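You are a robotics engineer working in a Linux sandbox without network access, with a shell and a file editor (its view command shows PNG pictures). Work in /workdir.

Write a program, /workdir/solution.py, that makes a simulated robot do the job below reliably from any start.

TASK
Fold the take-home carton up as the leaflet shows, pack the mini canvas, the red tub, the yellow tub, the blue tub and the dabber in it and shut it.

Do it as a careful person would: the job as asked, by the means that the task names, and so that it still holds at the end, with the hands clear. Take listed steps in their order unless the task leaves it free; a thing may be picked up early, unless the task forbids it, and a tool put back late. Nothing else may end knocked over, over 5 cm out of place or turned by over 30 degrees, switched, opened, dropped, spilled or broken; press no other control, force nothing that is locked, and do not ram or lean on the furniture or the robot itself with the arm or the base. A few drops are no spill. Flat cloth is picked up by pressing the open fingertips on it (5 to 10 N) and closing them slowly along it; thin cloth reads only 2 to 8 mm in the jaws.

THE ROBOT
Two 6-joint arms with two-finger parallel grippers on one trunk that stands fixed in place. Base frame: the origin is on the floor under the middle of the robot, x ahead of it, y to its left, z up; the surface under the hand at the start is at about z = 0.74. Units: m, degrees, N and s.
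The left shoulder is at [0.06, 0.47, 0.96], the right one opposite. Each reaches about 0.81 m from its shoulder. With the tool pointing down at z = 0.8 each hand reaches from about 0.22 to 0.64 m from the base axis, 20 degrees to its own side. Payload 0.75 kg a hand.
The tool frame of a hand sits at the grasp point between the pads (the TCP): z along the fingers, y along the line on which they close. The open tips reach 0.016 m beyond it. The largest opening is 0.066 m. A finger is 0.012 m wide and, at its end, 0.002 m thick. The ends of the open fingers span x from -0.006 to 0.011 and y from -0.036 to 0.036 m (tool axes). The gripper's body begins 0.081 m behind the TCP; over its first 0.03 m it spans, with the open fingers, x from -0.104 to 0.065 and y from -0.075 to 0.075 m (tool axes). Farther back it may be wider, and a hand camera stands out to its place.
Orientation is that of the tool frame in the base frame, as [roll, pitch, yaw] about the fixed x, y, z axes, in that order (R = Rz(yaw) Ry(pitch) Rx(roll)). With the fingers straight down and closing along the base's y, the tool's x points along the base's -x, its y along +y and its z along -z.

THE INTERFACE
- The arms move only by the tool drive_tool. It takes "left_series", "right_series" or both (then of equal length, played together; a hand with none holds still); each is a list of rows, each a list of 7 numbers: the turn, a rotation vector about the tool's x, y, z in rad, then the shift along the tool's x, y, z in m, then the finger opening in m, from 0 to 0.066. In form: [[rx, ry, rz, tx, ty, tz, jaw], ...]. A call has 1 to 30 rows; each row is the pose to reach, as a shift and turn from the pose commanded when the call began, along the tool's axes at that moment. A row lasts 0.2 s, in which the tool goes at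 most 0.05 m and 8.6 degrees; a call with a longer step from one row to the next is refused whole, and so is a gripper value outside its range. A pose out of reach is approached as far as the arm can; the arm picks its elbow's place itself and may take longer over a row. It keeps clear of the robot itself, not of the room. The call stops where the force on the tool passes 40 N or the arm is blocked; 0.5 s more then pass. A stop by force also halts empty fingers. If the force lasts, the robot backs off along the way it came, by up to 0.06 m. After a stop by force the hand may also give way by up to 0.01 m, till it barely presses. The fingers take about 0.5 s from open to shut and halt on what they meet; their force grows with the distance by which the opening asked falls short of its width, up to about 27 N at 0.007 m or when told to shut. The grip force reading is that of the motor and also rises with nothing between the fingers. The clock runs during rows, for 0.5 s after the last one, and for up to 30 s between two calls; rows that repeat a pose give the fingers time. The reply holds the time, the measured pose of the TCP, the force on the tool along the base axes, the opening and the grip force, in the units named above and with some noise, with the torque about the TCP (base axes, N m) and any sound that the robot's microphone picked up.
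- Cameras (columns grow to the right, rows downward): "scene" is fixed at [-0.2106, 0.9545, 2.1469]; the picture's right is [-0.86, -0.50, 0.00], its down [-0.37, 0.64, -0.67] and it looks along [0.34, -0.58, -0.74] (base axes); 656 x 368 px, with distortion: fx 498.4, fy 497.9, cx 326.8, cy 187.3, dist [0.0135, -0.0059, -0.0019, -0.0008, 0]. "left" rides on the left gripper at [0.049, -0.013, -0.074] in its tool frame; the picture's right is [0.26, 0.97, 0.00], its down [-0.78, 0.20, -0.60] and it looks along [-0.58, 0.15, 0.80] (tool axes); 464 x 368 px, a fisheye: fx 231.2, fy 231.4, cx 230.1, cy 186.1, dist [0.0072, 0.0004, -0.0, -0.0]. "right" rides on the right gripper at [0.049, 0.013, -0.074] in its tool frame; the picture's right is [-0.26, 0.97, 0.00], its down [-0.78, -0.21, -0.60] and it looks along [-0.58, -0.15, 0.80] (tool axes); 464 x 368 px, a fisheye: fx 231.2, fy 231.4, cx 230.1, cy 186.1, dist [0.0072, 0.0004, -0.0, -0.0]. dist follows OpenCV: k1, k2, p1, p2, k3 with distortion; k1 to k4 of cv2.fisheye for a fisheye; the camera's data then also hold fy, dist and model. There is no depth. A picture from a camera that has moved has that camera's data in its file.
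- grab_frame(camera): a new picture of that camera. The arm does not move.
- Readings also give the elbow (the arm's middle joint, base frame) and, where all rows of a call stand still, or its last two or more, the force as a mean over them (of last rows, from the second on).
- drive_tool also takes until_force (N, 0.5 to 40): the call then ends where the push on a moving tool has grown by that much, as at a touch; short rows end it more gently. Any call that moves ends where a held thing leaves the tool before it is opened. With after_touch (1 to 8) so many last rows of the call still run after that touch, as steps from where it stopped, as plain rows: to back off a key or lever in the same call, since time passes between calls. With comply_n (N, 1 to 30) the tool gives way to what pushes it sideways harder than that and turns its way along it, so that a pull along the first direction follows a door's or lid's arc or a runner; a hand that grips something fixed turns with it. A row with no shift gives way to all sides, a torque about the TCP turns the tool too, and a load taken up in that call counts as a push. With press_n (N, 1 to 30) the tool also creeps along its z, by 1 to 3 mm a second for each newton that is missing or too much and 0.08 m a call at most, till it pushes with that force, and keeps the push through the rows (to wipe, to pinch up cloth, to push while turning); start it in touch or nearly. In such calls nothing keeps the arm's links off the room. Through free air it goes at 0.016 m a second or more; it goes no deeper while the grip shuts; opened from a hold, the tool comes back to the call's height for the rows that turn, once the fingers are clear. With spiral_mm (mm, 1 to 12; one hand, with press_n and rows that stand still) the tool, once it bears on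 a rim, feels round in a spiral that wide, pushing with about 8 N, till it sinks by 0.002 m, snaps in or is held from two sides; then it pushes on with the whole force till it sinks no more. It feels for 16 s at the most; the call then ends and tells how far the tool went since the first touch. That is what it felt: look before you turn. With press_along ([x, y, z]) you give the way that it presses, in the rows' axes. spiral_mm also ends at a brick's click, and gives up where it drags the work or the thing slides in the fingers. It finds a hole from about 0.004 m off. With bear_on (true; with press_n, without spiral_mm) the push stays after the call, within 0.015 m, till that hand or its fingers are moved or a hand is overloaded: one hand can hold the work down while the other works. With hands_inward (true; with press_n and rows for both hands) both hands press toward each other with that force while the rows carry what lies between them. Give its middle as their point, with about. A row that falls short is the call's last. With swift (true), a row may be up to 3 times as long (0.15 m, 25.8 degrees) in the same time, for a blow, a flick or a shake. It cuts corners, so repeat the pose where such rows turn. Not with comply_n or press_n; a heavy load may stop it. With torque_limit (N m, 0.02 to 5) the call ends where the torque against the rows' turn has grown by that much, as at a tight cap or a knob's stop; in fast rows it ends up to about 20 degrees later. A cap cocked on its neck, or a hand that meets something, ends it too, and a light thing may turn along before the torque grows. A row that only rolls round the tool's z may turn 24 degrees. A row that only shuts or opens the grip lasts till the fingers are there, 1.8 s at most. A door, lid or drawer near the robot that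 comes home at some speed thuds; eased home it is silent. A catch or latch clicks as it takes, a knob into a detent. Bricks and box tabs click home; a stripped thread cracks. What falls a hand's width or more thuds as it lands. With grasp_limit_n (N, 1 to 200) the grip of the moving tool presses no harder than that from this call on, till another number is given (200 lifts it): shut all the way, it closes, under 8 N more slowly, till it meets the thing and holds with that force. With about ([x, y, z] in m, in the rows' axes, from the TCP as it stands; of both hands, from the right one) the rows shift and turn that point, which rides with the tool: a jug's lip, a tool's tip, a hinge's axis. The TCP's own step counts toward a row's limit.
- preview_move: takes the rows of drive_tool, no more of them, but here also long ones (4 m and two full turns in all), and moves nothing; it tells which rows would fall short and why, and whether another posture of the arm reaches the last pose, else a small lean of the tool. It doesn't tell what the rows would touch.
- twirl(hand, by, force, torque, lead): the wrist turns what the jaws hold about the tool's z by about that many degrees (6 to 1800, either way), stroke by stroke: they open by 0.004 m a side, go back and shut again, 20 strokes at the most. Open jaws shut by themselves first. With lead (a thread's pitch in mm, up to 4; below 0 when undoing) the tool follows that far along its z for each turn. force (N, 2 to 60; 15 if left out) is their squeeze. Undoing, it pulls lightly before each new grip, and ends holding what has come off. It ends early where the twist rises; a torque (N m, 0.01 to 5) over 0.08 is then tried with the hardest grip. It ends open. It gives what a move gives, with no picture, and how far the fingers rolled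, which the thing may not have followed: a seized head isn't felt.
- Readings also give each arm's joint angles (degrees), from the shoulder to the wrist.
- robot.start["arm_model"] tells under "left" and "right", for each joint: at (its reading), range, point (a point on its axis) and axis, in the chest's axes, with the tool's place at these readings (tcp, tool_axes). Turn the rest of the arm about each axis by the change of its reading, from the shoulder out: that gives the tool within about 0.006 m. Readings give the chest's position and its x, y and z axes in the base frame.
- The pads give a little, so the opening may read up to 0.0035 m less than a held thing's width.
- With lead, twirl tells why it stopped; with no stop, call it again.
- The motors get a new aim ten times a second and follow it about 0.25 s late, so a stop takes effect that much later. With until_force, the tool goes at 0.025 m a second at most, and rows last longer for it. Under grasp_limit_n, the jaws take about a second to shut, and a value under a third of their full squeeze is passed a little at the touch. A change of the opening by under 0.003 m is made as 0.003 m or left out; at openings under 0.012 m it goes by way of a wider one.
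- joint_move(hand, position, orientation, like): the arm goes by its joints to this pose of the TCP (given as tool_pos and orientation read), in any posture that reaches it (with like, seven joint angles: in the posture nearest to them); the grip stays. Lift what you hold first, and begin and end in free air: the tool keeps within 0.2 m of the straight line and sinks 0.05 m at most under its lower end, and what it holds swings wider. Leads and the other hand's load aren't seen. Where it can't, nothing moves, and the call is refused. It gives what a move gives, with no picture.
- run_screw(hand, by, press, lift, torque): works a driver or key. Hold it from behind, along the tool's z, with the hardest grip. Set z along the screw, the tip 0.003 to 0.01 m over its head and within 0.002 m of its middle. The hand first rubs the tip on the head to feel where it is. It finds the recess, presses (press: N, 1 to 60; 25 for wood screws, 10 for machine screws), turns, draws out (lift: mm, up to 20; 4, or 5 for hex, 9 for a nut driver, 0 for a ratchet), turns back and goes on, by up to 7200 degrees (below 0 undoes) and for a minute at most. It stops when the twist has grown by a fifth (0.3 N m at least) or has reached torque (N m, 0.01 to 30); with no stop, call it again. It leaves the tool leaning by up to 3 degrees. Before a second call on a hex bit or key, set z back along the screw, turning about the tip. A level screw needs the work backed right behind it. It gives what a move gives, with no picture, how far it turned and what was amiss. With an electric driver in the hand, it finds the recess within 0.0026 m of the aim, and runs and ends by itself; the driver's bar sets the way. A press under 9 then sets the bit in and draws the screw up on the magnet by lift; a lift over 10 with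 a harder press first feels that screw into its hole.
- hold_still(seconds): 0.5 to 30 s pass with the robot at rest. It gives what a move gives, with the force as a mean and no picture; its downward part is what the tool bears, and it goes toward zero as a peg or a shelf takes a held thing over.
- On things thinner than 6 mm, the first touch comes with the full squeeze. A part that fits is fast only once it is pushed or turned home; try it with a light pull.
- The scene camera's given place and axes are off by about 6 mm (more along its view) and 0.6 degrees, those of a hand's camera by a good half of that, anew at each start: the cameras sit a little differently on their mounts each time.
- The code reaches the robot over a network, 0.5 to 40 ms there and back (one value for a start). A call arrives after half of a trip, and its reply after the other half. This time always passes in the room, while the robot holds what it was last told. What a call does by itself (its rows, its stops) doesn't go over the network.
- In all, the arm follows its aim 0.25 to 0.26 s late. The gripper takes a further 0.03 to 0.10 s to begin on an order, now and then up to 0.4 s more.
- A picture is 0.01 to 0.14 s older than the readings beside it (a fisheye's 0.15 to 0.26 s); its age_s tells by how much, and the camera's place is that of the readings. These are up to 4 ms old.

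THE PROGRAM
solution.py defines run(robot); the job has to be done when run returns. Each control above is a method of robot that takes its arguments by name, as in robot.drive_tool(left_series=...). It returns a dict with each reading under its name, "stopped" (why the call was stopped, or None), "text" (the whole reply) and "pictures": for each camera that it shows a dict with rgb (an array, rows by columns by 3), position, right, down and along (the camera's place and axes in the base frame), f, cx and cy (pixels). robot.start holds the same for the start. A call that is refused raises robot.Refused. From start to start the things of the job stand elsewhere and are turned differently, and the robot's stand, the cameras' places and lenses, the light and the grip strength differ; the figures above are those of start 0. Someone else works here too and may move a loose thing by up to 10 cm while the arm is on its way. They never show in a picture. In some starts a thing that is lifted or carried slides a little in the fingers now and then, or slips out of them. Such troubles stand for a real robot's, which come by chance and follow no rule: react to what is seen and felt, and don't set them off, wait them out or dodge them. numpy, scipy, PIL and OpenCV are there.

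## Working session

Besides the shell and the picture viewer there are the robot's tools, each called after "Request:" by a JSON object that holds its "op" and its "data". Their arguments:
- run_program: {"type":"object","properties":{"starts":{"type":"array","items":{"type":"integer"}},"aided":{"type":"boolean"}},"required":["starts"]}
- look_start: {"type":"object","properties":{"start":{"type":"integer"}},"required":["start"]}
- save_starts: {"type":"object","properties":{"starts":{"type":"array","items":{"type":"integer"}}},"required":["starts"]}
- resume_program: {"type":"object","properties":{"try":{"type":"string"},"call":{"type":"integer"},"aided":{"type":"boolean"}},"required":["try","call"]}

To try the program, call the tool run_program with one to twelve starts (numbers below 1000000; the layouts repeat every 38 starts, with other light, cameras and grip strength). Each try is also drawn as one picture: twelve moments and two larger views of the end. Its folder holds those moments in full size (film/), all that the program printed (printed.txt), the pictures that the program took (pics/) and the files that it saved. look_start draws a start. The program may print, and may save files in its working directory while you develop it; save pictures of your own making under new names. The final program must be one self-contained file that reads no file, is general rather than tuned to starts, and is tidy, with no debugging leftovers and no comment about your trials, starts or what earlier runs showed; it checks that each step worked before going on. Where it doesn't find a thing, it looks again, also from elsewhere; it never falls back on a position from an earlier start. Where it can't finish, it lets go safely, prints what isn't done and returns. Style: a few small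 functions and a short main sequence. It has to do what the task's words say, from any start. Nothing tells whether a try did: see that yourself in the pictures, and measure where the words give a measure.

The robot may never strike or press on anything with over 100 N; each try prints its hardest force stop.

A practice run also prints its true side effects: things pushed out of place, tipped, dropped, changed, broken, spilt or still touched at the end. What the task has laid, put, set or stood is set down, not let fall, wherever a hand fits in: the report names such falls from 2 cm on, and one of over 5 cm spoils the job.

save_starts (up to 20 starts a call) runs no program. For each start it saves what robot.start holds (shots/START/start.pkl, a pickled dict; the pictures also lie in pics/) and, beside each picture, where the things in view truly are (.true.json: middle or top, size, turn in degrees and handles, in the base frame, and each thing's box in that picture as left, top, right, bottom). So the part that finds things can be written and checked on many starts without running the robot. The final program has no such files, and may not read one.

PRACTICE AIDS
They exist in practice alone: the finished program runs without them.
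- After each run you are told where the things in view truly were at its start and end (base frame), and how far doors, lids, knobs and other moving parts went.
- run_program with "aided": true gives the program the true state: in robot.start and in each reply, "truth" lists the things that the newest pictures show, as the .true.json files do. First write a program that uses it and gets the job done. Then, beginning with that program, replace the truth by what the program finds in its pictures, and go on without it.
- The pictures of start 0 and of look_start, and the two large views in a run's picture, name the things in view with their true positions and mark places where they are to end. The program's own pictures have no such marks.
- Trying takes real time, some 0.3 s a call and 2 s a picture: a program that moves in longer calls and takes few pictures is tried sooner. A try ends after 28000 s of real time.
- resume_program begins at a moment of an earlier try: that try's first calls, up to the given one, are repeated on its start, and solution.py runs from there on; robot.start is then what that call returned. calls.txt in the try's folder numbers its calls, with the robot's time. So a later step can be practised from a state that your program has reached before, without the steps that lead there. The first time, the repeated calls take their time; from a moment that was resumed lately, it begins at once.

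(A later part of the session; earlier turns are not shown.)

```bash
cd /workdir; for s in 0 1 3 4 7 8 9 11 13 14 15 16; do awk -v s=$s '/^ACT/{on=($3=="scoop" && $2=="sideL"); if(on) print "--- " s, $0; next} /^  ->/{if(on) print; on=0} on' runs/038_start$s/log.txt | grep -v '^== mark\|^ here\|^MOVE\|^ stances' | awk '/^ see/{k++; if(k==2) printf "%s ;", $0; next} /^---/{k=0} {print}' | sed 's/ | hold [0-9]*//; s/gap [0-9.]*\//g/; s/ [0-9]$//; s/, 0.7[0-9]*\]/]/' | cut -c1-140; done | head -95
```

```text
--- 0 ACT sideL scoop 4.1
 see 110 r 0.20 0.20x105 bearR+8 ;   !! 113 stopped in row 2 (right hand): the force on the tool passed its limit at 43 N ; 
UPSET 113 stopped in row 2 (right hand): the force on the tool passed its limit at 43 N (the readings are from after the stop); the commande
  -> 119 t=134 [ 0.386 -0.077]
--- 0 ACT sideL scoop 4.7
 see 124 r 0.07 0.07x99 bearR+6 mm+8 ; #127 edge | r [-104 -58  3] e[6 -3 -1] F[-13 -7  1] g3 | sideL=1 sideR=85 bearR=-16 | [0.38, -0.084] 
 #128 scoop | r [-88 -61 24] e[17 -6 2] F[-1 -0 -4] g0 | | [0.382, -0.084] 10.0
  -> 132 t=150 [ 0.397 -0.084] 10 bearR=-13(-16)
--- 0 ACT sideL scoop 2.8
 see 175 r 0.40 0.40x221 inner+4 mm+11 ;UPSET 178 stopped in row 4 (right hand): the force on the tool passed its limit at 40 N (the reading
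  -> 184 t=219 [ 0.384 -0.087] 10
--- 0 ACT sideL scoop 6.0
 see 189 r 0.44 0.44x104 mm+11 ; #192 edge | r [-105 -60  3] e[4 -0 -0] F[-11 -4  1] g3 | sideL=1 sideR=85 | [0.375, -0.096] 10.0
 #193 scoop | r [-91 -63 24] e[15 -4 2] F[-1 -0 -5] g0 | | [0.376, -0.097] 11.0
  -> 197 t=235 [ 0.389 -0.093] 11
--- 0 ACT sideL scoop 7.0
 see 262 r 0.51 0.51x215 mm+10 ; #265 edge | r [-105 -54  4] e[3 1 0] F[-10 -5  1] g4 | sideR=78 | [0.382, -0.083] 10.0
 #266 scoop | r [-100 -57  18] e[4 -3 -4] F[-8 1 -8] g2 | sideL=25 | [0.384, -0.084] 11.0
 #267 scoop | r [-77 -60 33] e[2 -5 -5] F[-6 -5 2] g0 | sideL=8 | [0.384, -0.085] 11.0
 #268 scoop | r [-55 -56 39] e[1 -1 -1] F[-7 -4 1] g0 | | [0.384, -0.085] 11.0
  -> 272 t=331 [ 0.395 -0.08 ] 11
--- 0 ACT sideL scoop 12.2
 see 277 r 0.36 0.36x221 mm+11 ; #280 edge | r [-104 -59  4] e[4 1 0] F[-9 -1 1] g4 | | [0.388, -0.088] 11.0
 #281 scoop | r [-100 -63  18] e[3 -3 -3] F[-5 -0 -9] g2 | sideL=23 | [0.389, -0.089] 12.0
 #282 scoop | r [-78 -64 33] e[1 -4 -5] F[-6 -5 1] g0 | sideL=9 | [0.391, -0.091] 13.0
 #283 scoop | r [-57 -61 36] e[0 -2 -3] F[-7 -4 2] g0 | | [0.391, -0.091] 13.0
  -> 287 t=348 [ 0.409 -0.087] 13
--- 0 ACT sideL scoop 6.4
 see 292 r 0.28 0.28x102 mm+11 ; #295 edge | r [-103 -57  5] e[5 -2 1] F[-14 -3  5] g3 | | [0.403, -0.096] 14.0
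 #296 scoop | r [-98 -59 18] e[4 -4 -4] F[-5 -1 -9] g2 | sideL=26 | [0.404, -0.097] 14.0
 #297 scoop | r [-75 -60 33] e[3 -6 -5] F[-6 -4 2] g0 | sideL=9 | [0.406, -0.097] 15.0
 #298 scoop | r [-57 -54 39] e[-1 1 -2] F[-7 -4 2] g0 | | [0.405, -0.097] 15.0
  -> 302 t=368 [ 0.424 -0.09 ] 14
--- 0 ACT sideL scoop 8.2
   !! 330 stopped in row 4 (left hand): the force on the tool passed its limit at 40 N ; 
UPSET 330 stopped in row 4 (left hand): the force on the tool passed its limit at 40 N (the readings are from after the stop); the commanded
 see 336 lr 0.86 0.75x150 0.86x389 inner+4 mm+11 ;  -> 336 t=414 [ 0.404 -0.093] 12
--- 1 ACT sideL scoop 4.4
 see 100 r 0.43 0.43x113 bearR+4 ; #103 edge | r [-102 -40  5] e[5 0 2] F[-9 -4 4] g4 | back=0 lid=-0 | [0.396, -0.069] 0.0
 #104 scoop | r [-97 -40 22] e[4 -0 1] F[-7 1 -9] g3 | sideL=32 | [0.396, -0.069] 0.0
 #105 scoop | r [-79 -39 39] e[-4 1 1] F[-11 -7  5] g2 | sideL=63 | [0.396, -0.069] 0.0
 #106 scoop | r [-55 -38 41] e[1 2 1] F[-10 -6  5] g2 | sideL=94 | [0.396, -0.069] 0.0
  -> 110 t=122 [ 0.401 -0.074] -1 sideL=44(45)
--- 4 ACT sideL scoop 3.3
 see 93 r 0.87 0.87x117  ; #96 edge | r [-104 -58  -0] e[4 2 3] F[-12 -4  4] g5 | sideR=87 bearR=-30 | [0.386, -0.075] 8.0
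 #97 scoop | r [-99 -61 15] e[6 -1 0] F[-7 -0 -11] g4 | sideL=18 | [0.388, -0.075] 9.0
 #98 scoop | r [-84 -61 39] e[0 -1 0] F[-8 -3 -6] g2 | sideL=51 | [0.388, -0.075] 9.0
 #99 scoop | r [-59 -56 42] e[-3 4 2] F[-11 -6  4] g3 | sideL=83 | [0.388, -0.075] 10.0
  -> 103 t=116 [ 0.393 -0.074] 9 sideL=39(40)
--- 7 ACT sideL scoop 4.1
 see 104 r 0.21 0.21x108  ; #107 edge | r [-101 -42  2] e[5 -2 0] F[-10 -9  4] g3 | back=0 bearR=-14 | [0.391, -0.033] 1.0
 #108 scoop | r [-94 -42 18] e[4 -2 -1] F[-8 -1 -9] g3 | sideL=33 | [0.391, -0.033] 1.0
 #109 scoop | r [-74 -42 36] e[-1 -2 -2] F[-7 -5 -4] g2 | sideL=67 | [0.392, -0.033] 2.0
 #110 scoop | r [-57 -41 41] e[-1 -1 1] F[-11 -11  2] g3 | sideL=90 | [0.392, -0.033] 2.0
  -> 114 t=139 [ 0.399 -0.035] 1 sideL=43(43)
--- 8 ACT sideL scoop 7.4
 see 159 r 0.73 0.73x114 inner+5 bearR+17 ; #162 edge | r [-105 -35  6] e[3 0 2] F[-9 -4 5] g4 | sideR=83 bearR=-25 | [0.412, -0.092] -1.0
 #163 scoop | r [-100 -35  22] e[4 0 0] F[-8 0 -8] g4 | sideL=27 | [0.412, -0.092] -1.0
 #164 scoop | r [-86 -35 38] e[-7 1 -1] F[-14 -10  6] g4 | sideL=53 | [0.413, -0.093] -1.0
 #165 scoop | r [-53 -32 43] e[3 3 3] F[-9 -6 4] g2 | sideL=99 | [0.413, -0.093] -1.0
  -> 169 t=184 [ 0.415 -0.096] -1 sideL=47(48) bearR=-8(-25)
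--- 9 ACT sideL scoop 8.6
 see 146 r 0.14 0.14x105  ; #149 edge | r [-108 -34  5] e[0 1 1] F[-11 -6 12] g4 | sideR=84 | [0.417, -0.089] -1.0
 #150 scoop | r [-97 -41 17] e[7 -5 -5] F[-6 0 -8] g3 | sideL=21 | [0.42, -0.091] 1.0
 #151 scoop | r [-74 -42 32] e[5 -7 -6] F[-6 -6 3] g0 | sideL=9 | [0.421, -0.091] 2.0
 #152 scoop | r [-55 -38 38] e[1 -2 -3] F[-6 -6 2] g0 | | [0.421, -0.091] 2.0
  -> 156 t=180 [ 0.431 -0.092] 0 sideL=7(9)
--- 9 ACT sideL scoop 8.6
 see 162 r 0.02 0.02x110 mm+12 ; #165 edge | r [-116 -56  4] e[-8 4 0] F[-17 -8 16] g5 | | [0.438, -0.101] 2.0
 #166 scoop | r [-97 -66 17] e[6 -5 -5] F[-5 1 -8] g1 | sideL=21 | [0.439, -0.101] 2.0
 #167 scoop | r [-75 -68 31] e[3 -7 -7] F[-6 -6 2] g0 | sideL=9 | [0.439, -0.101] 3.0
 #168 scoop | r [-56 -61 39] e[0 -1 -1] F[-7 -6 2] g0 | | [0.439, -0.101] 3.0
  -> 172 t=198 [ 0.426 -0.097]
--- 9 ACT sideL scoop 7.3
 see 177 r 0.38 0.38x181  ; #180 edge | r [-102 -57  4] e[6 -2 -0] F[-12 -5  5] g3 | | [0.432, -0.103] 3.0
 #181 scoop | r [-97 -61 17] e[6 -5 -5] F[-5 -0 -9] g2 | sideL=25 | [0.434, -0.104] 4.0
 #182 scoop | r [-75 -60 32] e[3 -5 -6] F[-6 -4 2] g0 | sideL=9 | [0.435, -0.105] 5.0
 #183 scoop | r [-56 -58 39] e[0 -2 -2] F[-7 -5 2] g0 | | [0.435, -0.105] 5.0
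  -> 187 t=218 [ 0.425 -0.1  ]
--- 9 ACT sideL scoop 10.9
 see 208 r 0.06 0.06x105  ; #211 edge | r [-101 -60  4] e[6 -0 -0] F[-11 -6  6] g3 | back=0 | [0.418, -0.108] 7.0
 #212 scoop | r [-97 -63 17] e[5 -3 -5] F[-5 1 -9] g2 | sideL=25 | [0.42, -0.109] 7.0
 #213 scoop | r [-89 -67 27] e[-10 -6 -11] F[-15 -9  3] g3 | sideL=31 | [0.424, -0.108] 9.0
 #214 scoop | r [-46 -62 43] e[10 -2 3] F[-7 -5 2] g0 | sideL=12 | [0.427, -0.107] 10.0
  -> 218 t=259 [ 0.435 -0.105] 10 sideL=11(12)
--- 9 ACT sideL scoop 10.6
 see 240 r 0.06 0.06x113 inner+5 mm+11 ; #243 edge | r [-101 -66  4] e[6 -1 -0] F[-10 -3  6] g3 | back=0 sideR=84 | [0.434, -0.123] 10.0
 #244 scoop | r [-98 -67 18] e[4 -2 -4] F[-4 1 -8] g2 | sideL=26 | [0.434, -0.123] 10.0
 #245 scoop | r [-92 -67 29] e[-13 -1 -9] F[-19 -7  5] g6 | sideL=38 | [0.434, -0.122] 11.0
 #246 scoop | r [-51 -67 41] e[5 -2 -0] F[-12 -5  4] g2 | sideL=81 | [0.442, -0.119] 13.0
  -> 250 t=297 [ 0.45  -0.117] 13 sideL=38(38)
--- 9 ACT sideL scoop 11.0
 see 257 r 0.26 0.26x226 mm+9 ; #260 edge | r [-92 -60 23] e[5 0 2] F[-6 -2 1] g1 | sideL=39 | [0.455, -0.126] 13.0
 #261 scoop | r [-82 -61 31] e[1 -1 -2] F[-8 -2 -0] g1 | sideL=56 | [0.455, -0.126] 13.0
  -> 265 t=314 [ 0.464 -0.122] 13
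```

```bash
cd /workdir; for s in 7 8 1; do awk -v s=$s '/^ACT/{on=($3=="roll_front"); if(on) {n++; if(n>2) exit; print "--- " s, $0}; next} /^  ->/{if(on) print; on=0} on' runs/038_start$s/log.txt | grep -v '^== mark\|^ here\|^MOVE\|^ stances\|^UPSET' | sed 's/ | hold [0-9]*//; s/gap //g; s/ | \[0\.[0-9]*, .*//; s/stopped in row//' | cut -c1-150; done | head -90
```

```text
--- 7 ACT front roll_front 8.0
 see 241 rl 0.75 0.74x185 0.75x350 sideL-5
 see 245 r 0.62 0.62x179 sideL-5
 #248 over | r [-7 -177  43] e[-2 -3 -0] F[-2 -3 -5] 0.0/24 | front=28 top=7 inner=6 back=0
 #249 over | r [-5 -124  77] e[-0 1 1] F[-6 -7 3] 0.0/24 | front=66
 #250 over | r [-7 -110  56] e[-2 3 -1] F[1 0 4] 43.2/0 | front=89 top=5 inner=4 fearL=89 fearR=90
 #251 over | r [-3 -91 61] e[2 -0 0] F[-3 -7 5] 42.5/0 | front=95 top=13 inner=10 fearL=116 fearR=119
 #252 over | r [-2 -84 58] e[2 -1 5] F[-1 -5 0] 43.7/1 | front=98 top=25 inner=13 fearL=128 fearR=135
 #253 over | r [-2 -85 54] e[3 1 5] F[-0 -1 5] 31.1/3 | front=96 top=48 fearL=116 sideR=76 fearR=120
   !! 254  4 (right hand): the force on the tool passed its limit at 42 N ; 
 see 260 lr 0.83 0.89x200 0.83x290 front+18 top+33 inner+43 fearL+4 wingL+4
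WRONG 260 {'top': 33, 'inner': 43}
  -> 260 t=340 [0.41  0.017] -9 front=71(53) top=27(27)
--- 7 ACT front roll_front -6.3
 see 263 rl 0.64 0.46x137 0.64x316 front+16 fearL+4
 see 265 r 0.18 0.18x128 front+17 fearL+4
 #268 over | r [-5 -105  76] e[-5 2 0] F[1 1 2] 0.0/24 | front=45 top=26 inner=1 fearL=81 fearR=81
 #269 over | r [-2 -98 63] e[-2 3 2] F[-4 -5 5] 38.4/0 | front=31 top=22
 #270 over | r [-0 -84 57] e[-0 0 -0] F[-5 -6 4] 47.3/0 | front=29 inner=-1
 #271 over | r [3 -92 42] e[3 -8 -8] F[-2 -1 -5] 38.1/0 | front=34
 #272 over | r [-3 -95 33] e[-3 -9 -12] F[-4 -9 1] 27.0/0 | front=41
 #273 over | r [-0 -81 23] e[-0 1 -0] F[-6 -12  2] 29.9/0 |
 #274 over | r [-0 -78  7] e[-0 4 3] F[-7 -11  4] 29.9/0 |
 #275 over | r [1 -79  5] e[1 3 2] F[2 3 2] 29.9/0 |
 #276 pinch | r [-1 -87 -0] e[-1 3 -3] F[7 16 1] 15.5/0 |
 #277 jaw 12.9 | r [-2 -88  0] e[-2 3 -3] F[6 16 0] 12.1/0 |
 #278 jaw 9.8 | r [-3 -90 -0] e[-3 3 -3] F[6 14 1] 9.5/0 |
 #279 jaw 6.7 | r [-3 -91 -0] e[-3 2 -3] F[5 11 1] 7.5/2 |
 #280 jaw 7.9 | r [-3 -91 -0] e[-3 2 -3] F[3 9 0] 7.1/0 |
 #281 jaw 4.7 | r [-4 -94 -0] e[-4 -0 -3] F[-1 1 3] 3.7/0 |
 #282 jaw 7.9 | r [-4 -93  0] e[-4 0 -3] F[2 6 1] 6.8/0 |
 #283 up | r [-1 -101  76] e[-1 -7 -12] F[-0 0 -6] 66.0/0 |
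 see 284 r 0.87 0.87x170 mm+12
 see 287 lr 0.81 0.86x246 0.81x325 front+15 top+42 inner+37
WRONG 287 {'top': 42, 'inner': 37}
  -> 287 t=382 [0.411 0.007] -11 front=56(41) top=21(21) inner=-1(-1) sideL=76(76)
--- 8 ACT front roll_front 9.3
 see 298 rl 0.69 0.55x164 0.69x340 top-4 inner+6
 see 303 r 0.24 0.24x173 top-4 inner+6
 #306 over | r [ 5 -176  45] e[5 -2 2] F[1 -0 -4] 0.0/23 | front=6 back=0
 #307 over | r [-3 -121  77] e[-3 4 2] F[-4 -4 4] 0.0/23 |
 #308 over | r [-4 -111  55] e[-4 1 -1] F[1 1 4] 43.2/0 |
 #309 over | r [-0 -87 59] e[-0 4 -0] F[-3 -4 5] 43.5/0 |
 #310 over | r [0 -87 51] e[0 -4 -1] F[-0 -2 -6] 43.5/0 |
 #311 over | r [0 -91 44] e[0 -5 -4] F[1 -1 -5] 30.5/0 |
 #312 over | r [-1 -86 30] e[-1 -3 -6] F[-3 -7 2] 31.5/0 |
 #313 over | r [1 -82 11] e[1 0 -2] F[-3 -7 2] 31.5/0 |
 #314 over | r [-0 -78  7] e[-0 4 5] F[-4 -6 2] 31.5/0 |
 #315 pinch | r [-4 -87  3] e[-4 3 1] F[4 8 -2] 16.0/0 |
 #316 jaw 12.9 | r [-4 -88  3] e[-4 3 1] F[3 7 -3] 12.7/0 |
 #317 jaw 9.8 | r [-4 -90  3] e[-4 3 1] F[4 7 -2] 9.7/0 |
 #318 jaw 6.7 | r [-4 -91  3] e[-4 2 1] F[3 7 -3] 5.7/0 |
 #319 jaw 6.1 | r [-4 -91  3] e[-3 2 1] F[3 6 -2] 5.7/0 |
 #320 jaw 2.9 | r [-3 -91  3] e[-3 1 1] F[3 5 -3] 2.7/0 |
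 #321 jaw 6.1 | r [-4 -92  3] e[-4 1 1] F[0 2 -3] 5.5/0 |
 #322 up | r [-1 -94 89] e[-1 -1 1] F[1 1 -5] 66.0/0 |
 see 323 r 0.89 0.89x189 
 see 326 lr 0.89 0.85x209 0.89x403 inner+4
  -> 326 t=413 [ 0.405 -0.072] -12 front=4(6) inner=3(-1) sideL=85(nan)
--- 8 ACT front roll_front 9.3
 see 346 rl 0.75 0.66x196 0.75x373 
 see 350 r 0.26 0.26x211 mm+7
 #353 over | r [ 0 -168  45] e[5 5 2] F[-1 0 -6] 0.0/26 | front=7 back=0
 #354 over | r [-6 -122  75] e[-1 3 -1] F[-4 -3 4] 0.0/25 |
 #355 over | r [-10 -111  53] e[-5 2 -3] F[1 1 3] 44.0/0 |
 #356 over | r [-3 -92 62] e[2 -1 2] F[-4 -3 4] 43.0/0 |
 #357 over | r [-2 -85 50] e[2 -3 -3] F[0 -1 -6] 44.0/0 |
 #358 over | r [-6 -94 42] e[-1 -8 -6] F[-0 -1 -6] 31.0/0 |
 #359 over | r [-5 -86 32] e[-0 -3 -5] F[-4 -7 1] 31.0/0 |
 #360 over | r [-5 -81 12] e[-1 1 -2] F[-6 -6 4] 31.0/0 |
 #361 over | r [-2 -79  7] e[2 4 4] F[-5 -8 2] 31.0/0 |
 #362 pinch | r [-6 -88  4] e[-2 2 1] F[5 8 -2] 16.0/0 |
 #363 jaw 12.9 | r [-6 -90  4] e[-2 2 0] F[5 8 -2] 13.0/0 |
 #364 jaw 9.8 | r [-7 -91  4] e[-2 2 1] F[5 8 -2] 9.7/0 |
 #365 jaw 6.7 | r [-5 -94  4] e[-0 -1 1] F[2 3 -3] 6.5/0 |
 #366 jaw 6.9 | r [-5 -94  4] e[-0 -1 1] F[1 3 -3] 6.5/0 |
 #367 jaw 3.7 | r [-5 -95  4] e[-0 -2 1] F[-1 -1 -0] 3.2/0 |
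 #368 jaw 6.9 | r [-5 -95  4] e[-0 -2 1] F[-1 -1 -0] 6.5/0 |
 #369 up | r [-5 -95 88] e[-1 -2 -0] F[-0 1 -5] 66.0/0 |
 see 370 r 0.88 0.88x194 mm+8
 see 373 lr 0.89 0.85x213 0.89x414 
  -> 373 t=472 [ 0.407 -0.072] -12 front=5(7)
--- 1 ACT front roll_front 10.0
 see 248 rl 0.77 0.67x159 0.77x334 
 see 252 r 0.49 0.49x169 
 #255 over | r [ 6 -177  43] e[6 -4 0] F[-2 -8 -3] 0.0/19 | front=25 top=11 inner=10 back=0
 #256 over | r [-1 -120  76] e[-1 5 -0] F[-4 -6 3] 0.0/19 | front=68 top=13 inner=6 fearL=85
 #257 over | r [-5 -109  56] e[-5 4 -1] F[2 -0 5] 43.8/0 | front=89 top=11 fearL=90 fearR=90
 #258 over | r [1 -92 58] e[1 -2 -2] F[-5 -8 5] 42.9/0 | front=95 top=19 inner=10 fearL=125 fearR=113
 #259 over | r [3 -82 57] e[3 -0 5] F[-1 -4 -1] 43.5/0 | front=98 top=28 inner=12 fearL=134 sideR=77 fearR=140
```

```bash
cd /workdir; ls runs | tr '\n' ' '; echo; grep -l -E "lid[=' :]+(8[5-9]|9[0-9])" runs/*/log.txt runs/*/printed.txt 2>/dev/null; ls runs/038_start7 | head -20; ls sim dev scratch | tr '\n' ' '
```

```text
002_start0 003_start0 004_start15 005_start15 006_start15 007_start15 008_start15 009_start15 010_start15 011_start15 012_start15 013_start15 014_start3 014_start41 014_start79 015_start3 015_start41 016_start3 017_start3 018_start3 019_start11 019_start15 019_start19 020_start15 021_start15 022_start15 023_start11 023_start15 023_start18 023_start19 024_start11 024_start15 024_start18 024_start49 024_start8 025_start10 025_start11 025_start18 025_start8 026_start10 026_start11 026_start18 026_start8 027_start11 027_start15 027_start8 028_start11 028_start15 028_start18 028_start8 029_start10 029_start11 029_start14 029_start15 029_start18 029_start8 030_start11 030_start15 030_start18 030_start8 031_start1 031_start10 031_start15 031_start18 031_start8 032_start1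 032_start10 032_start11 032_start14 032_start15 032_start18 032_start8 032_start9 033_start8 034_start8 035_start8 036_start8 037_start8 038_start0 038_start1 038_start11 038_start13 038_start14 038_start15 038_start16 038_start3 038_start4 038_start7 038_start8 038_start9 
runs/032_start8/log.txt
runs/034_start8/log.txt
runs/038_start7/log.txt
calls.txt
film
film.png
log.pkl
log.txt
pics
printed.txt
solution.py
states.pkl
dev: act1.py act10.py act11.py act2.py act3.py act4.py act5.py act6.py act7.py act8.py act9.py cam0.py core0.py e1.py e2.py e3.py e4.py e5.py e6.py e7.py e8.py e9.py eye1.py f1.py f2.py f3.py f4.py f5.py f6.py f7.py f8.py g1.py g2.py g3.py g4.py g5.py g6.py geo1.py h1.py h2.py i0.py i1.py i2.py i3.py j1.py k1.py k2.py kin0.py lab0.py lab1.py lab2.py m1.py model0.py p1.py p2.py p3.py p4.py rig1.py rig2.py t_shut.py track0.py track1.py view0.py  scratch: a.png armfit.py armfit2.py b.png batch0.txt batch1.txt batch2.txt batch3.txt batch4.txt batch5.txt batch6.txt batch7.txt bundle.py cases.pkl conv.py edge.py fing.py fing2.py flatfit.py fm.py fm2.py geo.py heal.py l.png lay.py lib.py looks.py lv.py m.png marks meanblank.npy nw.py o.txt o1.txt out1.txt p1.py p2.py p3.py p4.py r.png rd.py rect.py reg.py survey.pkl t.py tb.py tk.py top.py v.py w.py why.py z.py zoom.py  sim: batch.py feas.py go.py go_old.py sim.py states.py 
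```

```bash
cd /workdir; tail -22 runs/034_start8/log.txt | cut -c1-230; echo; tail -12 runs/032_start8/log.txt | cut -c1-230; echo; grep -v "^ see" runs/038_start7/log.txt | tail -24 | cut -c1-200
```

```text
#532 shut t=575.9 | l [4 29 87] e[4 3 -1] F[-6 8 3] gap 0.0/26 | hold 7 | lid=62 wingL=88 | [0.389, -0.096, 0.741] 1.0 0
 see right shut 0.05 err [ 2.2  2.5 -0.6] [4.  3.9 5. ]
#534 shut t=577.0 | l [3 25 74] e[3 3 -2] F[-6 8 3] gap 0.0/26 | hold 7 | lid=72 | [0.389, -0.096, 0.741] 1.0 0
 see right lower 0.00 err [ 2.2  2.5 -0.6] [4.  3.9 5. ]
#536 lower t=578.3 | l [3 23 69] e[3 2 -3] F[-7 10 4] gap 0.0/26 | hold 6 | lid=76 | [0.389, -0.096, 0.741] 1.0 0
== mark 536 over
 see right tuck 0.05 err [ 2.   2.6 -0.4] [3.3 3.4 4.7]
#538 tuck t=580.2 | r [-2 -86 70] e[-0 0 -1] F[-5 -4 3] gap 0.0/8 | hold 10 | flap=102 | [0.389, -0.096, 0.741] 1.0 0
 see right tuck 0.08 err [ 2.1  2.6 -0.5] [3.5 3.6 4.7]
#540 tuck t=581.5 | r [-2 -86 61] e[-0 1 -2] F[-3 -2 4] gap 0.0/9 | hold 14 | lid=80 flap=107 | [0.389, -0.096, 0.741] 1.0 0
 see right tuck 0.14 err [ 2.1  2.6 -0.5] [3.5 3.5 5. ]
#542 tuck t=582.7 | r [-4 -110  69] e[-2 -1 0] F[6 2 -6] gap 0.0/9 | hold 11 | flap=95 | [0.389, -0.096, 0.741] 1.0 0
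#544 press t=584.4 | r [0 -80 94] e[-1 -2 -3] F[-6 -4 1] gap 0.0/9 | hold 12 | lid=92 flap=91 | [0.387, -0.095, 0.741] 1.0 0
#546 press t=585.4 | r [-3 -79 46] e[-3 -2 -6] F[1 -1 6] gap 0.0/9 | hold 11 | | [0.387, -0.096, 0.741] 1.0 0
#548 press t=586.3 | r [-2 -79 45] e[-3 -1 -6] F[-2 -2 15] gap 0.0/8 | hold 10 | | [0.387, -0.096, 0.741] 1.0 0
#550 press t=587.1 | r [-2 -78 45] e[-3 -1 -6] F[-1 -2 22] gap 0.0/9 | hold 10 | | [0.387, -0.096, 0.741] 1.0 0
== mark 550 pressed
#552 left off t=589.0 | l [2 155 128] e[0 -2 5] F[7 -6 -2] gap 0.0/25 | | [0.387, -0.096, 0.741] 1.0 0
#554 right off t=590.7 | r [-1 -128 114] e[-2 0 2] F[6 3 -4] gap 0.0/9 | back=51 lid=55 bearL=88 bearR=89 | [0.385, -0.098, 0.741] 1.0 0
== mark 554 shut
#559 end t=595.6 | l [-55 430 176] e[-4 1 3] F[5 -3 -0] gap 0.0/26 | | [0.385, -0.098, 0.741] 1.0 0
== mark 559 end

  File "solution.py", line 504, in run
    try: main(g)
         ~~~~^^^
  File "solution.py", line 959, in main
    do('back', lambda: A('back') > 30, lambda k: raise_back(g, lift_lid(g)), SHUT, 2)
    ~~^^^^^^^^^^^^^^^^^^^^^^^^^^^^^^^^^^^^^^^^^^^^^^^^^^^^^^^^^^^^^^^^^^^^^^^^^^^^^^^
  File "solution.py", line 939, in do
    assert done() or tag in g.done, tag
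           ^^^^^^^^^^^^^^^^^^^^^^^
AssertionError: back

== mark 508 end

== mark 916 lid
ACT lid shut 14.3
 stances front r along 0 lean 0 tilt 0 side -1 score 14.3; back l along 0 lean 0 tilt 0 side 1 score 14.4;
 #924 shut | l [-1 249 147] e[-1 1 2] F[-1 0 -5] gap 0.0/24 | hold 15 | | [0.412, -0.075, 0.741] 1.0 0
 #925 shut | l [-0 134 196] e[-0 1 -2] F[-7 5 1] gap 0.0/24 | hold 15 | lid=11 | [0.412, -0.075, 0.741] 1.0 0
 #926 shut | l [-3 84 129] e[-3 -1 -3] F[-7 7 2] gap 0.0/24 | hold 15 | back=88 lid=13 | [0.412, -0.075, 0.741] 1.0 0
 #927 shut | l [2 54 105] e[1 2 -1] F[-7 9 4] gap 0.0/24 | hold 15 | back=91 lid=38 | [0.412, -0.075, 0.741] 1.0 0
 #928 shut | l [1 69 74] e[1 -9 19] F[-8 8 20] gap 56.8/0 | hold 16 | lid=50 | [0.412, -0.075, 0.741] 1.0 0
 #929 shut | l [1 68 70] e[1 -8 18] F[-9 10 22] gap 52.4/0 | hold 15 | lid=55 bearL=99 bearR=99 | [0.412, -0.075, 0.741] 1.0 0
== mark 933 over
 #935 first | r [-3 -108  85] e[-3 1 -0] F[7 3 -4] gap 0.0/24 | hold 26 | lid=62 | [0.413, -0.076, 0.741] 1.0 0
 #936 tuck | r [-14 -67 77] e[-14 12 -1] F[-7 -4 3] gap 0.0/24 | hold 12 | lid=51 | [0.413, -0.077, 0.741] 1.0 0
 #937 tuck | r [-12 -73 51] e[-12 13  1] F[2 1 3] gap 0.0/24 | hold 13 | | [0.413, -0.077, 0.741] 1.0 0
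 #938 in | r [-9 -83 46] e[-8 3 -4] F[-0 -3 0] gap 0.0/24 | hold 28 | back=88 lid=74 flap=2 bearR=97 | [0.414, -0.078, 0.741] 2.0 0
 #939 press | r [-6 -110  70] e[-6 -1 -1] F[7 3 -5] gap 0.0/24 | hold 27 | back=87 lid=77 flap=13 bearL=96 | [0.414, -0.078, 0.741] 1.0 0
 #940 press | r [0 -85 93] e[0 -10 -4] F[-7 -8 2] gap 0.0/24 | hold 30 | lid=91 flap=-68 bearL=89 bearR=89 | [0.418, -0.077, 0.755] 3.0 8
 #941 press | r [-5 -84 46] e[-5 -9 -5] F[-1 -6 13] gap 0.0/24 | hold 24 | flap=-84 | [0.417, -0.076, 0.741] 2.0 0
 #942 press | r [-5 -84 46] e[-5 -9 -5] F[0 -7 23] gap 0.0/24 | hold 23 | top=89 inner=90 | [0.417, -0.076, 0.741] 2.0 0
 #944 left off | l [-0 116 120] e[-1  6 -12] F[9 -10 -2] gap 55.8/0 | | [0.416, -0.074, 0.741] 2.0 0
WRONG 948 {'flap': 100}
  -> 948 t=1249 [ 0.4   -0.075] 1 back=74(58) lid=69(58) flap=-44(-44) bearL=89(89) bearR=90(nan) wingR=90(99)
DONE lid 1249
FINISHED
== mark 948 end
```

```bash
cd /workdir; cat sim/go.py; grep -n "def \|^class \|^DEF\|^P" sim/sim.py | head -50; sed -n 1,30p sim/sim.py | cut -c1-260
```

```text
"""python3 sim/go.py file.py ['kw=..'] : runs main() of dev/file in the local model"""
import sys,glob,time as _t; sys.path.insert(0,'/workdir/sim')
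from sim import *
from states import *
PARTS=('geo1','cam0','model0','kin0','track0','rig2')
def load(files,**kw):
    ns={}; fold=kw.pop('fold',None); opts=kw.pop('opts',{}); resume=kw.pop('resume',None)
    s=Sim(**kw)
    if fold: s.setfold(fold); s.wait(.1)
    s.start=s.reply(None); s.start['pictures']={h:s.picture(h) for h in HANDS}; ns['SIM']=s; ns['OPT']=opts
    for fn in [*sorted(glob.glob('/workdir/src/[01]*.py')),*('/workdir/dev/'+f.replace('.py','')+'.py' for f in ['lab2',*files] if f!='-')]:
        exec(compile(open(fn).read(),fn,'exec'),ns)
    if resume:
        st,d=pickle.load(open(f'/workdir/scratch/marks/{resume}.pkl','rb')); s.restore(st); ns['RESUME']=(int(resume.lstrip('abcdefghijklmnopqrstuvwxyz_')),d)
    class T:
        sleep=staticmethod(s.wait)
    ns['time']=T
    return s,ns
if __name__=='__main__':
    kw=eval('dict(%s)'%(sys.argv[2] if len(sys.argv)>2 else '')); cols=kw.pop('cols',4); t=_t.time()
    s,ns=load(sys.argv[1].split(','),**kw); ns['run'](s)
    if s.frames: s.sheet(cols)
    print('wall',round(_t.time()-t,1),'peak',round(s.peak))
9:def quat(R): return Rot.from_matrix(R).as_quat()[[3,0,1,2]]
12:DEF=dict(mu_f=.9,mu_t=.45,mu_c=.5,M0=.15,ear=1,limit=172,neg=-100,lid_latch=0,setk=.52,kp=[58,175,150,60,37,10.4],fr=[.2,2.6,1.3,.6,.25,.13],sag=.76,off=0.,edge=.28,C=(.40,-.08,0.),seed=0,items=None,boards=None)
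14:def xml(P):
21:        def g(name,body,rgb='.25 .25 .28',mu=.5): return f'<geom name="{h}:{name}" {body} contype="{ct}" conaffinity="{ca}" rgba="{rgb} 1" priority="2" friction="{mu} .002 .0001" mass="0"/>'
22:        def box(name,x,y,z,rgb='.3 .3 .33'):
25:        def J(i,ax): return f'<joint name="{h}{i}" axis="{ax}" damping="{P["kp"][i]*.1}" armature="{[.1,.395,.383,.14,.02,.01][i]}" frictionloss="{P["fr"][i]}" solreffriction=".004 1" solimpfriction=".99 .999 .001"/>'
39:    def panel(n):
66:class Refused(Exception): pass
67:class Sim:
69:    def __init__(s,**kw):
81:    def place(s,h,T,jaw):
84:    def setfold(s,ang):
90:    def mj(s,h,q): return np.radians(q+s.off[h]-[0,0,90,0,0,0])
91:    def joints(s,h): return np.degrees(s.d.qpos[s.qa[h]:s.qa[h]+6])-s.off[h]+[0,0,90,0,0,0]
92:    def ang(s): return dict(zip(s.names,np.degrees(s.d.qpos[s.ca])))
93:    def crease(s):
103:    def body(s,n): b=s.d.body(n); return pose(b.xmat.reshape(3,3),b.xpos)
104:    def wrench(s,h):
109:    def contacts(s):
117:    def touch(s):
120:    def tick(s):
134:    def wait(s,t):
136:    def truth(s):
140:    def reply(s,stopped,text=''):
148:    def ik(s,h,T):
154:    def drive_tool(s,left_series=None,right_series=None,until_force=None,grasp_limit_n=None,swift=False,**kw):
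190:    def joint_move(s,hand,position,orientation,like=None):
194:    def hold_still(s,seconds): s.wait(seconds); return s.reply(None)
195:    def picture(s,h):
215:    def grab_frame(s,camera): return dict(s.reply(None),pictures={camera:s.picture(camera)})
216:    def state(s):
219:    def restore(s,st):
221:    def hulls(s):
231:    def cast(s,eye,rays,hide=('platform',)):
242:    def view(s,az=200,el=30,at=(0,0,30),width=.5,size=(320,240),tag=''):
252:    def sheet(s,cols=4,fn='/workdir/scratch/a.png'):
"""Local stand-in for the robot and the carton (development only)."""
import mujoco, numpy as np, cv2, copy, pickle
from scipy.spatial.transform import Rotation as Rot, Slerp
import types
K=types.ModuleType('K')
for f in ('core0','cam0','model0','kin0'): exec(open('/workdir/dev/'+f+'.py').read(),K.__dict__)
pose,inv,apply,rot,HANDS=K.pose,K.inv,K.apply,K.rot,K.HANDS
S=lambda a:' '.join('%.6g'%x for x in np.ravel(a))
def quat(R): return Rot.from_matrix(R).as_quat()[[3,0,1,2]]
NAME={'sideL':'left side','sideR':'right side','fearL':'left front ear','fearR':'right front ear','bearL':'left back ear','bearR':'right back ear','front':'front wall','top':'wall top','inner':'inner wall','back':'back wall','lid':'lid','flap':'lid flap','wing
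LEN={'side':187,'fear':43,'bear':43,'fron':187,'top':180,'inne':180,'back':184,'lid':173,'flap':163,'wing':171}
DEF=dict(mu_f=.9,mu_t=.45,mu_c=.5,M0=.15,ear=1,limit=172,neg=-100,lid_latch=0,setk=.52,kp=[58,175,150,60,37,10.4],fr=[.2,2.6,1.3,.6,.25,.13],sag=.76,off=0.,edge=.28,C=(.40,-.08,0.),seed=0,items=None,boards=None)
LIM=np.array([[-175,175],[-104,70],[2,178],[-175,175],[-105,126],[-175,175]])
def xml(P):
    A=[];B=[];act=[];eq=[];ex=[]
    for s,n in((1,'p'),(-1,'m')):
        v=[(x,s*y,z) for z,xs,ys in((16,(-1.2,8.6),(0,2.2)),(-60,(-27.5,24.5),(7,33))) for x in xs for y in ys]
        A.append(f'<mesh name="f{n}" vertex="{S(np.array(v)/1000)}"/>')
    for h in HANDS:
        ct,ca=(2,1|4|8) if h=='left' else (4,1|2|8)
        def g(name,body,rgb='.25 .25 .28',mu=.5): return f'<geom name="{h}:{name}" {body} contype="{ct}" conaffinity="{ca}" rgba="{rgb} 1" priority="2" friction="{mu} .002 .0001" mass="0"/>'
        def box(name,x,y,z,rgb='.3 .3 .33'):
            b=np.array([x,y,z])/1000; return g(name,f'type="box" pos="{S(b.mean(1))}" size="{S(abs(b[:,1]-b[:,0])/2)}"',rgb)
        I=lambda m,p='0 0 0',i=1e-3:f'<inertial pos="{p}" mass="{m}" diaginertia="{i} {i} {i}"/>'
        def J(i,ax): return f'<joint name="{h}{i}" axis="{ax}" damping="{P["kp"][i]*.1}" armature="{[.1,.395,.383,.14,.02,.01][i]}" frictionloss="{P["fr"][i]}" solreffriction=".004 1" solimpfriction=".99 .999 .001"/>'
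        col='.45 .2 .2' if h=='right' else '.2 .25 .5'
        fing=''.join(f'<body name="{h}f{n}" gravcomp="1">{I(.05,i=1e-5)}<joint name="{h}f{n}" type="slide" axis="0 {s} 0" range="-.0005 .0331" armature=".2" damping="150"/>{g("finger"+n,f"""type="mesh" mesh="f{n}" """,col,P["mu_f"])}{box("root"+n,(-25,22),(s*7
        B.append(f'''<body pos="{S(K.SHOULDER[h])}" gravcomp="1">{I(.5)}{J(0,"0 0 1")}
<body gravcomp="1">{I(.8,".02 0 .2",.007)}{J(1,"0 1 0")}{g("upper",'type="capsule" size=".028" fromto="0 0 0 0 0 .3"')}
<body pos=".06 0 .3" gravcomp="1">{I(.3,".1 0 0")}{J(2,"0 1 0")}{g("fore",'type="capsule" size=".028" fromto="0 0 0 .3 0 0"')}
```

```bash
cd /workdir; mkdir -p old; cp -r src old/src_038; grep -h "click" runs/038_*/log.txt runs/03[0-7]*/log.txt | cut -c1-120 | sort | uniq | head -14; grep -h "left the tool" runs/038_*/log.txt | head -3 | cut -c1-260; grep -h "body" runs/038_*/log.txt | head -3 | cut -c1-260; sed -n 93,102p sim/sim.py | cut -c1-240; cat sim/states.py | cut -c1-220 | head -20; cat sim/batch.py | cut -c1-200
```

```text
   !! 264 heard: click, click
   !! 404 heard: click, click
   !! 424 heard: click, click
   !! 436 heard: click, click
   !! 304 stopped in row 2 (right hand): the held thing left the tool; 
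UPSET 304 stopped in row 2 (right hand): the held thing left the tool; the commanded pose is now the measured one
   !! 160 stopped in row 4 (left hand): the held thing left the tool; 
   !! 118 left hand out of reach: row 7 (row 7: the arm would meet the robot's body; short by 0.042 m and 1.0 degrees)
   !! 131 right hand out of reach: row 2 (row 2: the arm would meet the robot's body; short by 0.01 m and 0.0 degrees)
   !! 175 left hand out of reach: row 5 (row 5: the arm would meet the robot's body; short by 0.005 m and 0.0 degrees)
    def crease(s):
        th=np.degrees(s.d.qpos[s.ca]); s.hi=np.maximum(s.hi,th); s.lo=np.minimum(s.lo,th)
        up=.6*(th-14); dn=.6*(th+14)
        s.rest=np.where(th>s.rest,np.maximum(s.rest,np.where(th>14,up,th-14)),np.minimum(s.rest,np.where(th<-14,dn,th+28-14*(th<0))))
        span=np.where(th>s.rest,np.maximum(14,np.maximum(th-s.rest,np.where(s.rest>0,s.rest/.6+14-s.rest,14))),np.maximum(14,np.maximum(s.rest-th,np.where(s.rest<0,-s.rest/.6+14+s.rest,28))))
        stiff=s.My/np.radians(span); rest=s.rest.copy()
        i=[s.names.index(n) for n in('front','top','inner')]
        if not s.latched and abs(th[i[0]]-90)<6 and abs(th[i].sum()-270)<3 and th[i[0]]+th[i[1]]>170: s.latched=True; s.click=True
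        if s.latched: rest[i]=90; stiff[i]=[10,3,3]
        s.m.jnt_stiffness[s.cj]=stiff; s.m.qpos_spring[s.ca]=np.radians(rest)
EARS=dict(sideL=75,sideR=75,fearL=98,fearR=98,bearL=98,bearR=98)
EARS2=dict(sideL=66,sideR=66,fearL=85,fearR=85,bearL=85,bearR=85)
def E(S,e=85,**k): return dict(sideL=S,sideR=S,fearL=e,fearR=e,bearL=e,bearR=e,**k)
def TRAY(**k): return dict(sideL=89,sideR=89,fearL=89,fearR=89,bearL=89,bearR=89,front=90,top=90,inner=90,**k)
def PRE(**k): return dict(sideL=88,sideR=89,fearL=85,fearR=86,bearL=85,bearR=85,front=14,**k)
def CAM(S=94,e=-40,**k): return dict(sideL=S,sideR=S,fearL=e,fearR=e,bearL=e,bearR=e,**k)

import json,glob as _g
EDGES=[.258,.205,.255,.35,.254,.307,.278,.25,.268,.264,.257,.257,.23,.257,.21,.268,.307,.275,.275,.268]
def layout(n):
    import numpy as np
    T={}
    for f in _g.glob(f'/workdir/shots/{n}/pics/*.true.json'): T.update({t['name']:t for t in json.load(open(f))['things']})
    items={k:(*T[k]['centre'][:2],T[k]['yaw']) for k in ('mini canvas','red tub','yellow tub','blue tub','dabber') if k in T}
    c=T['take-home carton']; B=[]
    for names in (('red tub','yellow tub','blue tub'),('mini canvas','dabber')):
        P=np.array([items[k][:2] for k in names if k in items])
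        if len(P)>1:
            d=P[-1]-P[0]
            if len(P)==3: d=max((a-b for a in P for b in P),key=np.linalg.norm)
"""python3 sim/batch.py files 'base kw' 'var1' 'var2' ... ; prints lines matching GREP for each"""
import sys,io,os,re,contextlib,time; sys.path.insert(0,'/workdir/sim')
os.environ['OMP_NUM_THREADS']=os.environ['OPENBLAS_NUM_THREADS']='1'
from multiprocessing import Pool
from go import *
import cv2; cv2.setNumThreads(1)
def one(a):
    k,var=a; kw={**eval('dict(%s)'%sys.argv[2]),**eval('dict(%s)'%var)}; kw.pop('cols',0); out=io.StringIO()
    opts=dict(kw.pop('opts',{}),**kw.pop('o',{}),id='abcdefghijklmnopqrstuvwxyz'[k]+'_')
    with contextlib.redirect_stdout(out):
        s,ns=load(sys.argv[1].split(','),opts=opts,**kw); ns['run'](s)
    open(f'/workdir/scratch/batch{k}.txt','w').write(out.getvalue())
    C=s.body('base'); pat=os.environ.get('GREP','^(UPSET|WRONG|MENDED|GAVEUP|ERROR|FINI)|Error|!!')
    lines=[l[:int(os.environ.get('W',150))] for l in out.getvalue().split('\n') if re.search(pat,l)]
    return f'--{k} {var}: t={s.d.time:.0f} at {C[:2,3].round(3)} {np.degrees(np.arctan2(C[1,0],C[0,0])):.0f} peak {s.peak:.0f} '+' '.join(f'{n}={a:.0f}' for n,a in s.ang().items() if abs(a)>1.5)+''.jo
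if __name__=='__main__':
    with Pool(2) as p:
        for r in p.imap(one,list(enumerate(sys.argv[3:]))): print(r,flush=True)
```

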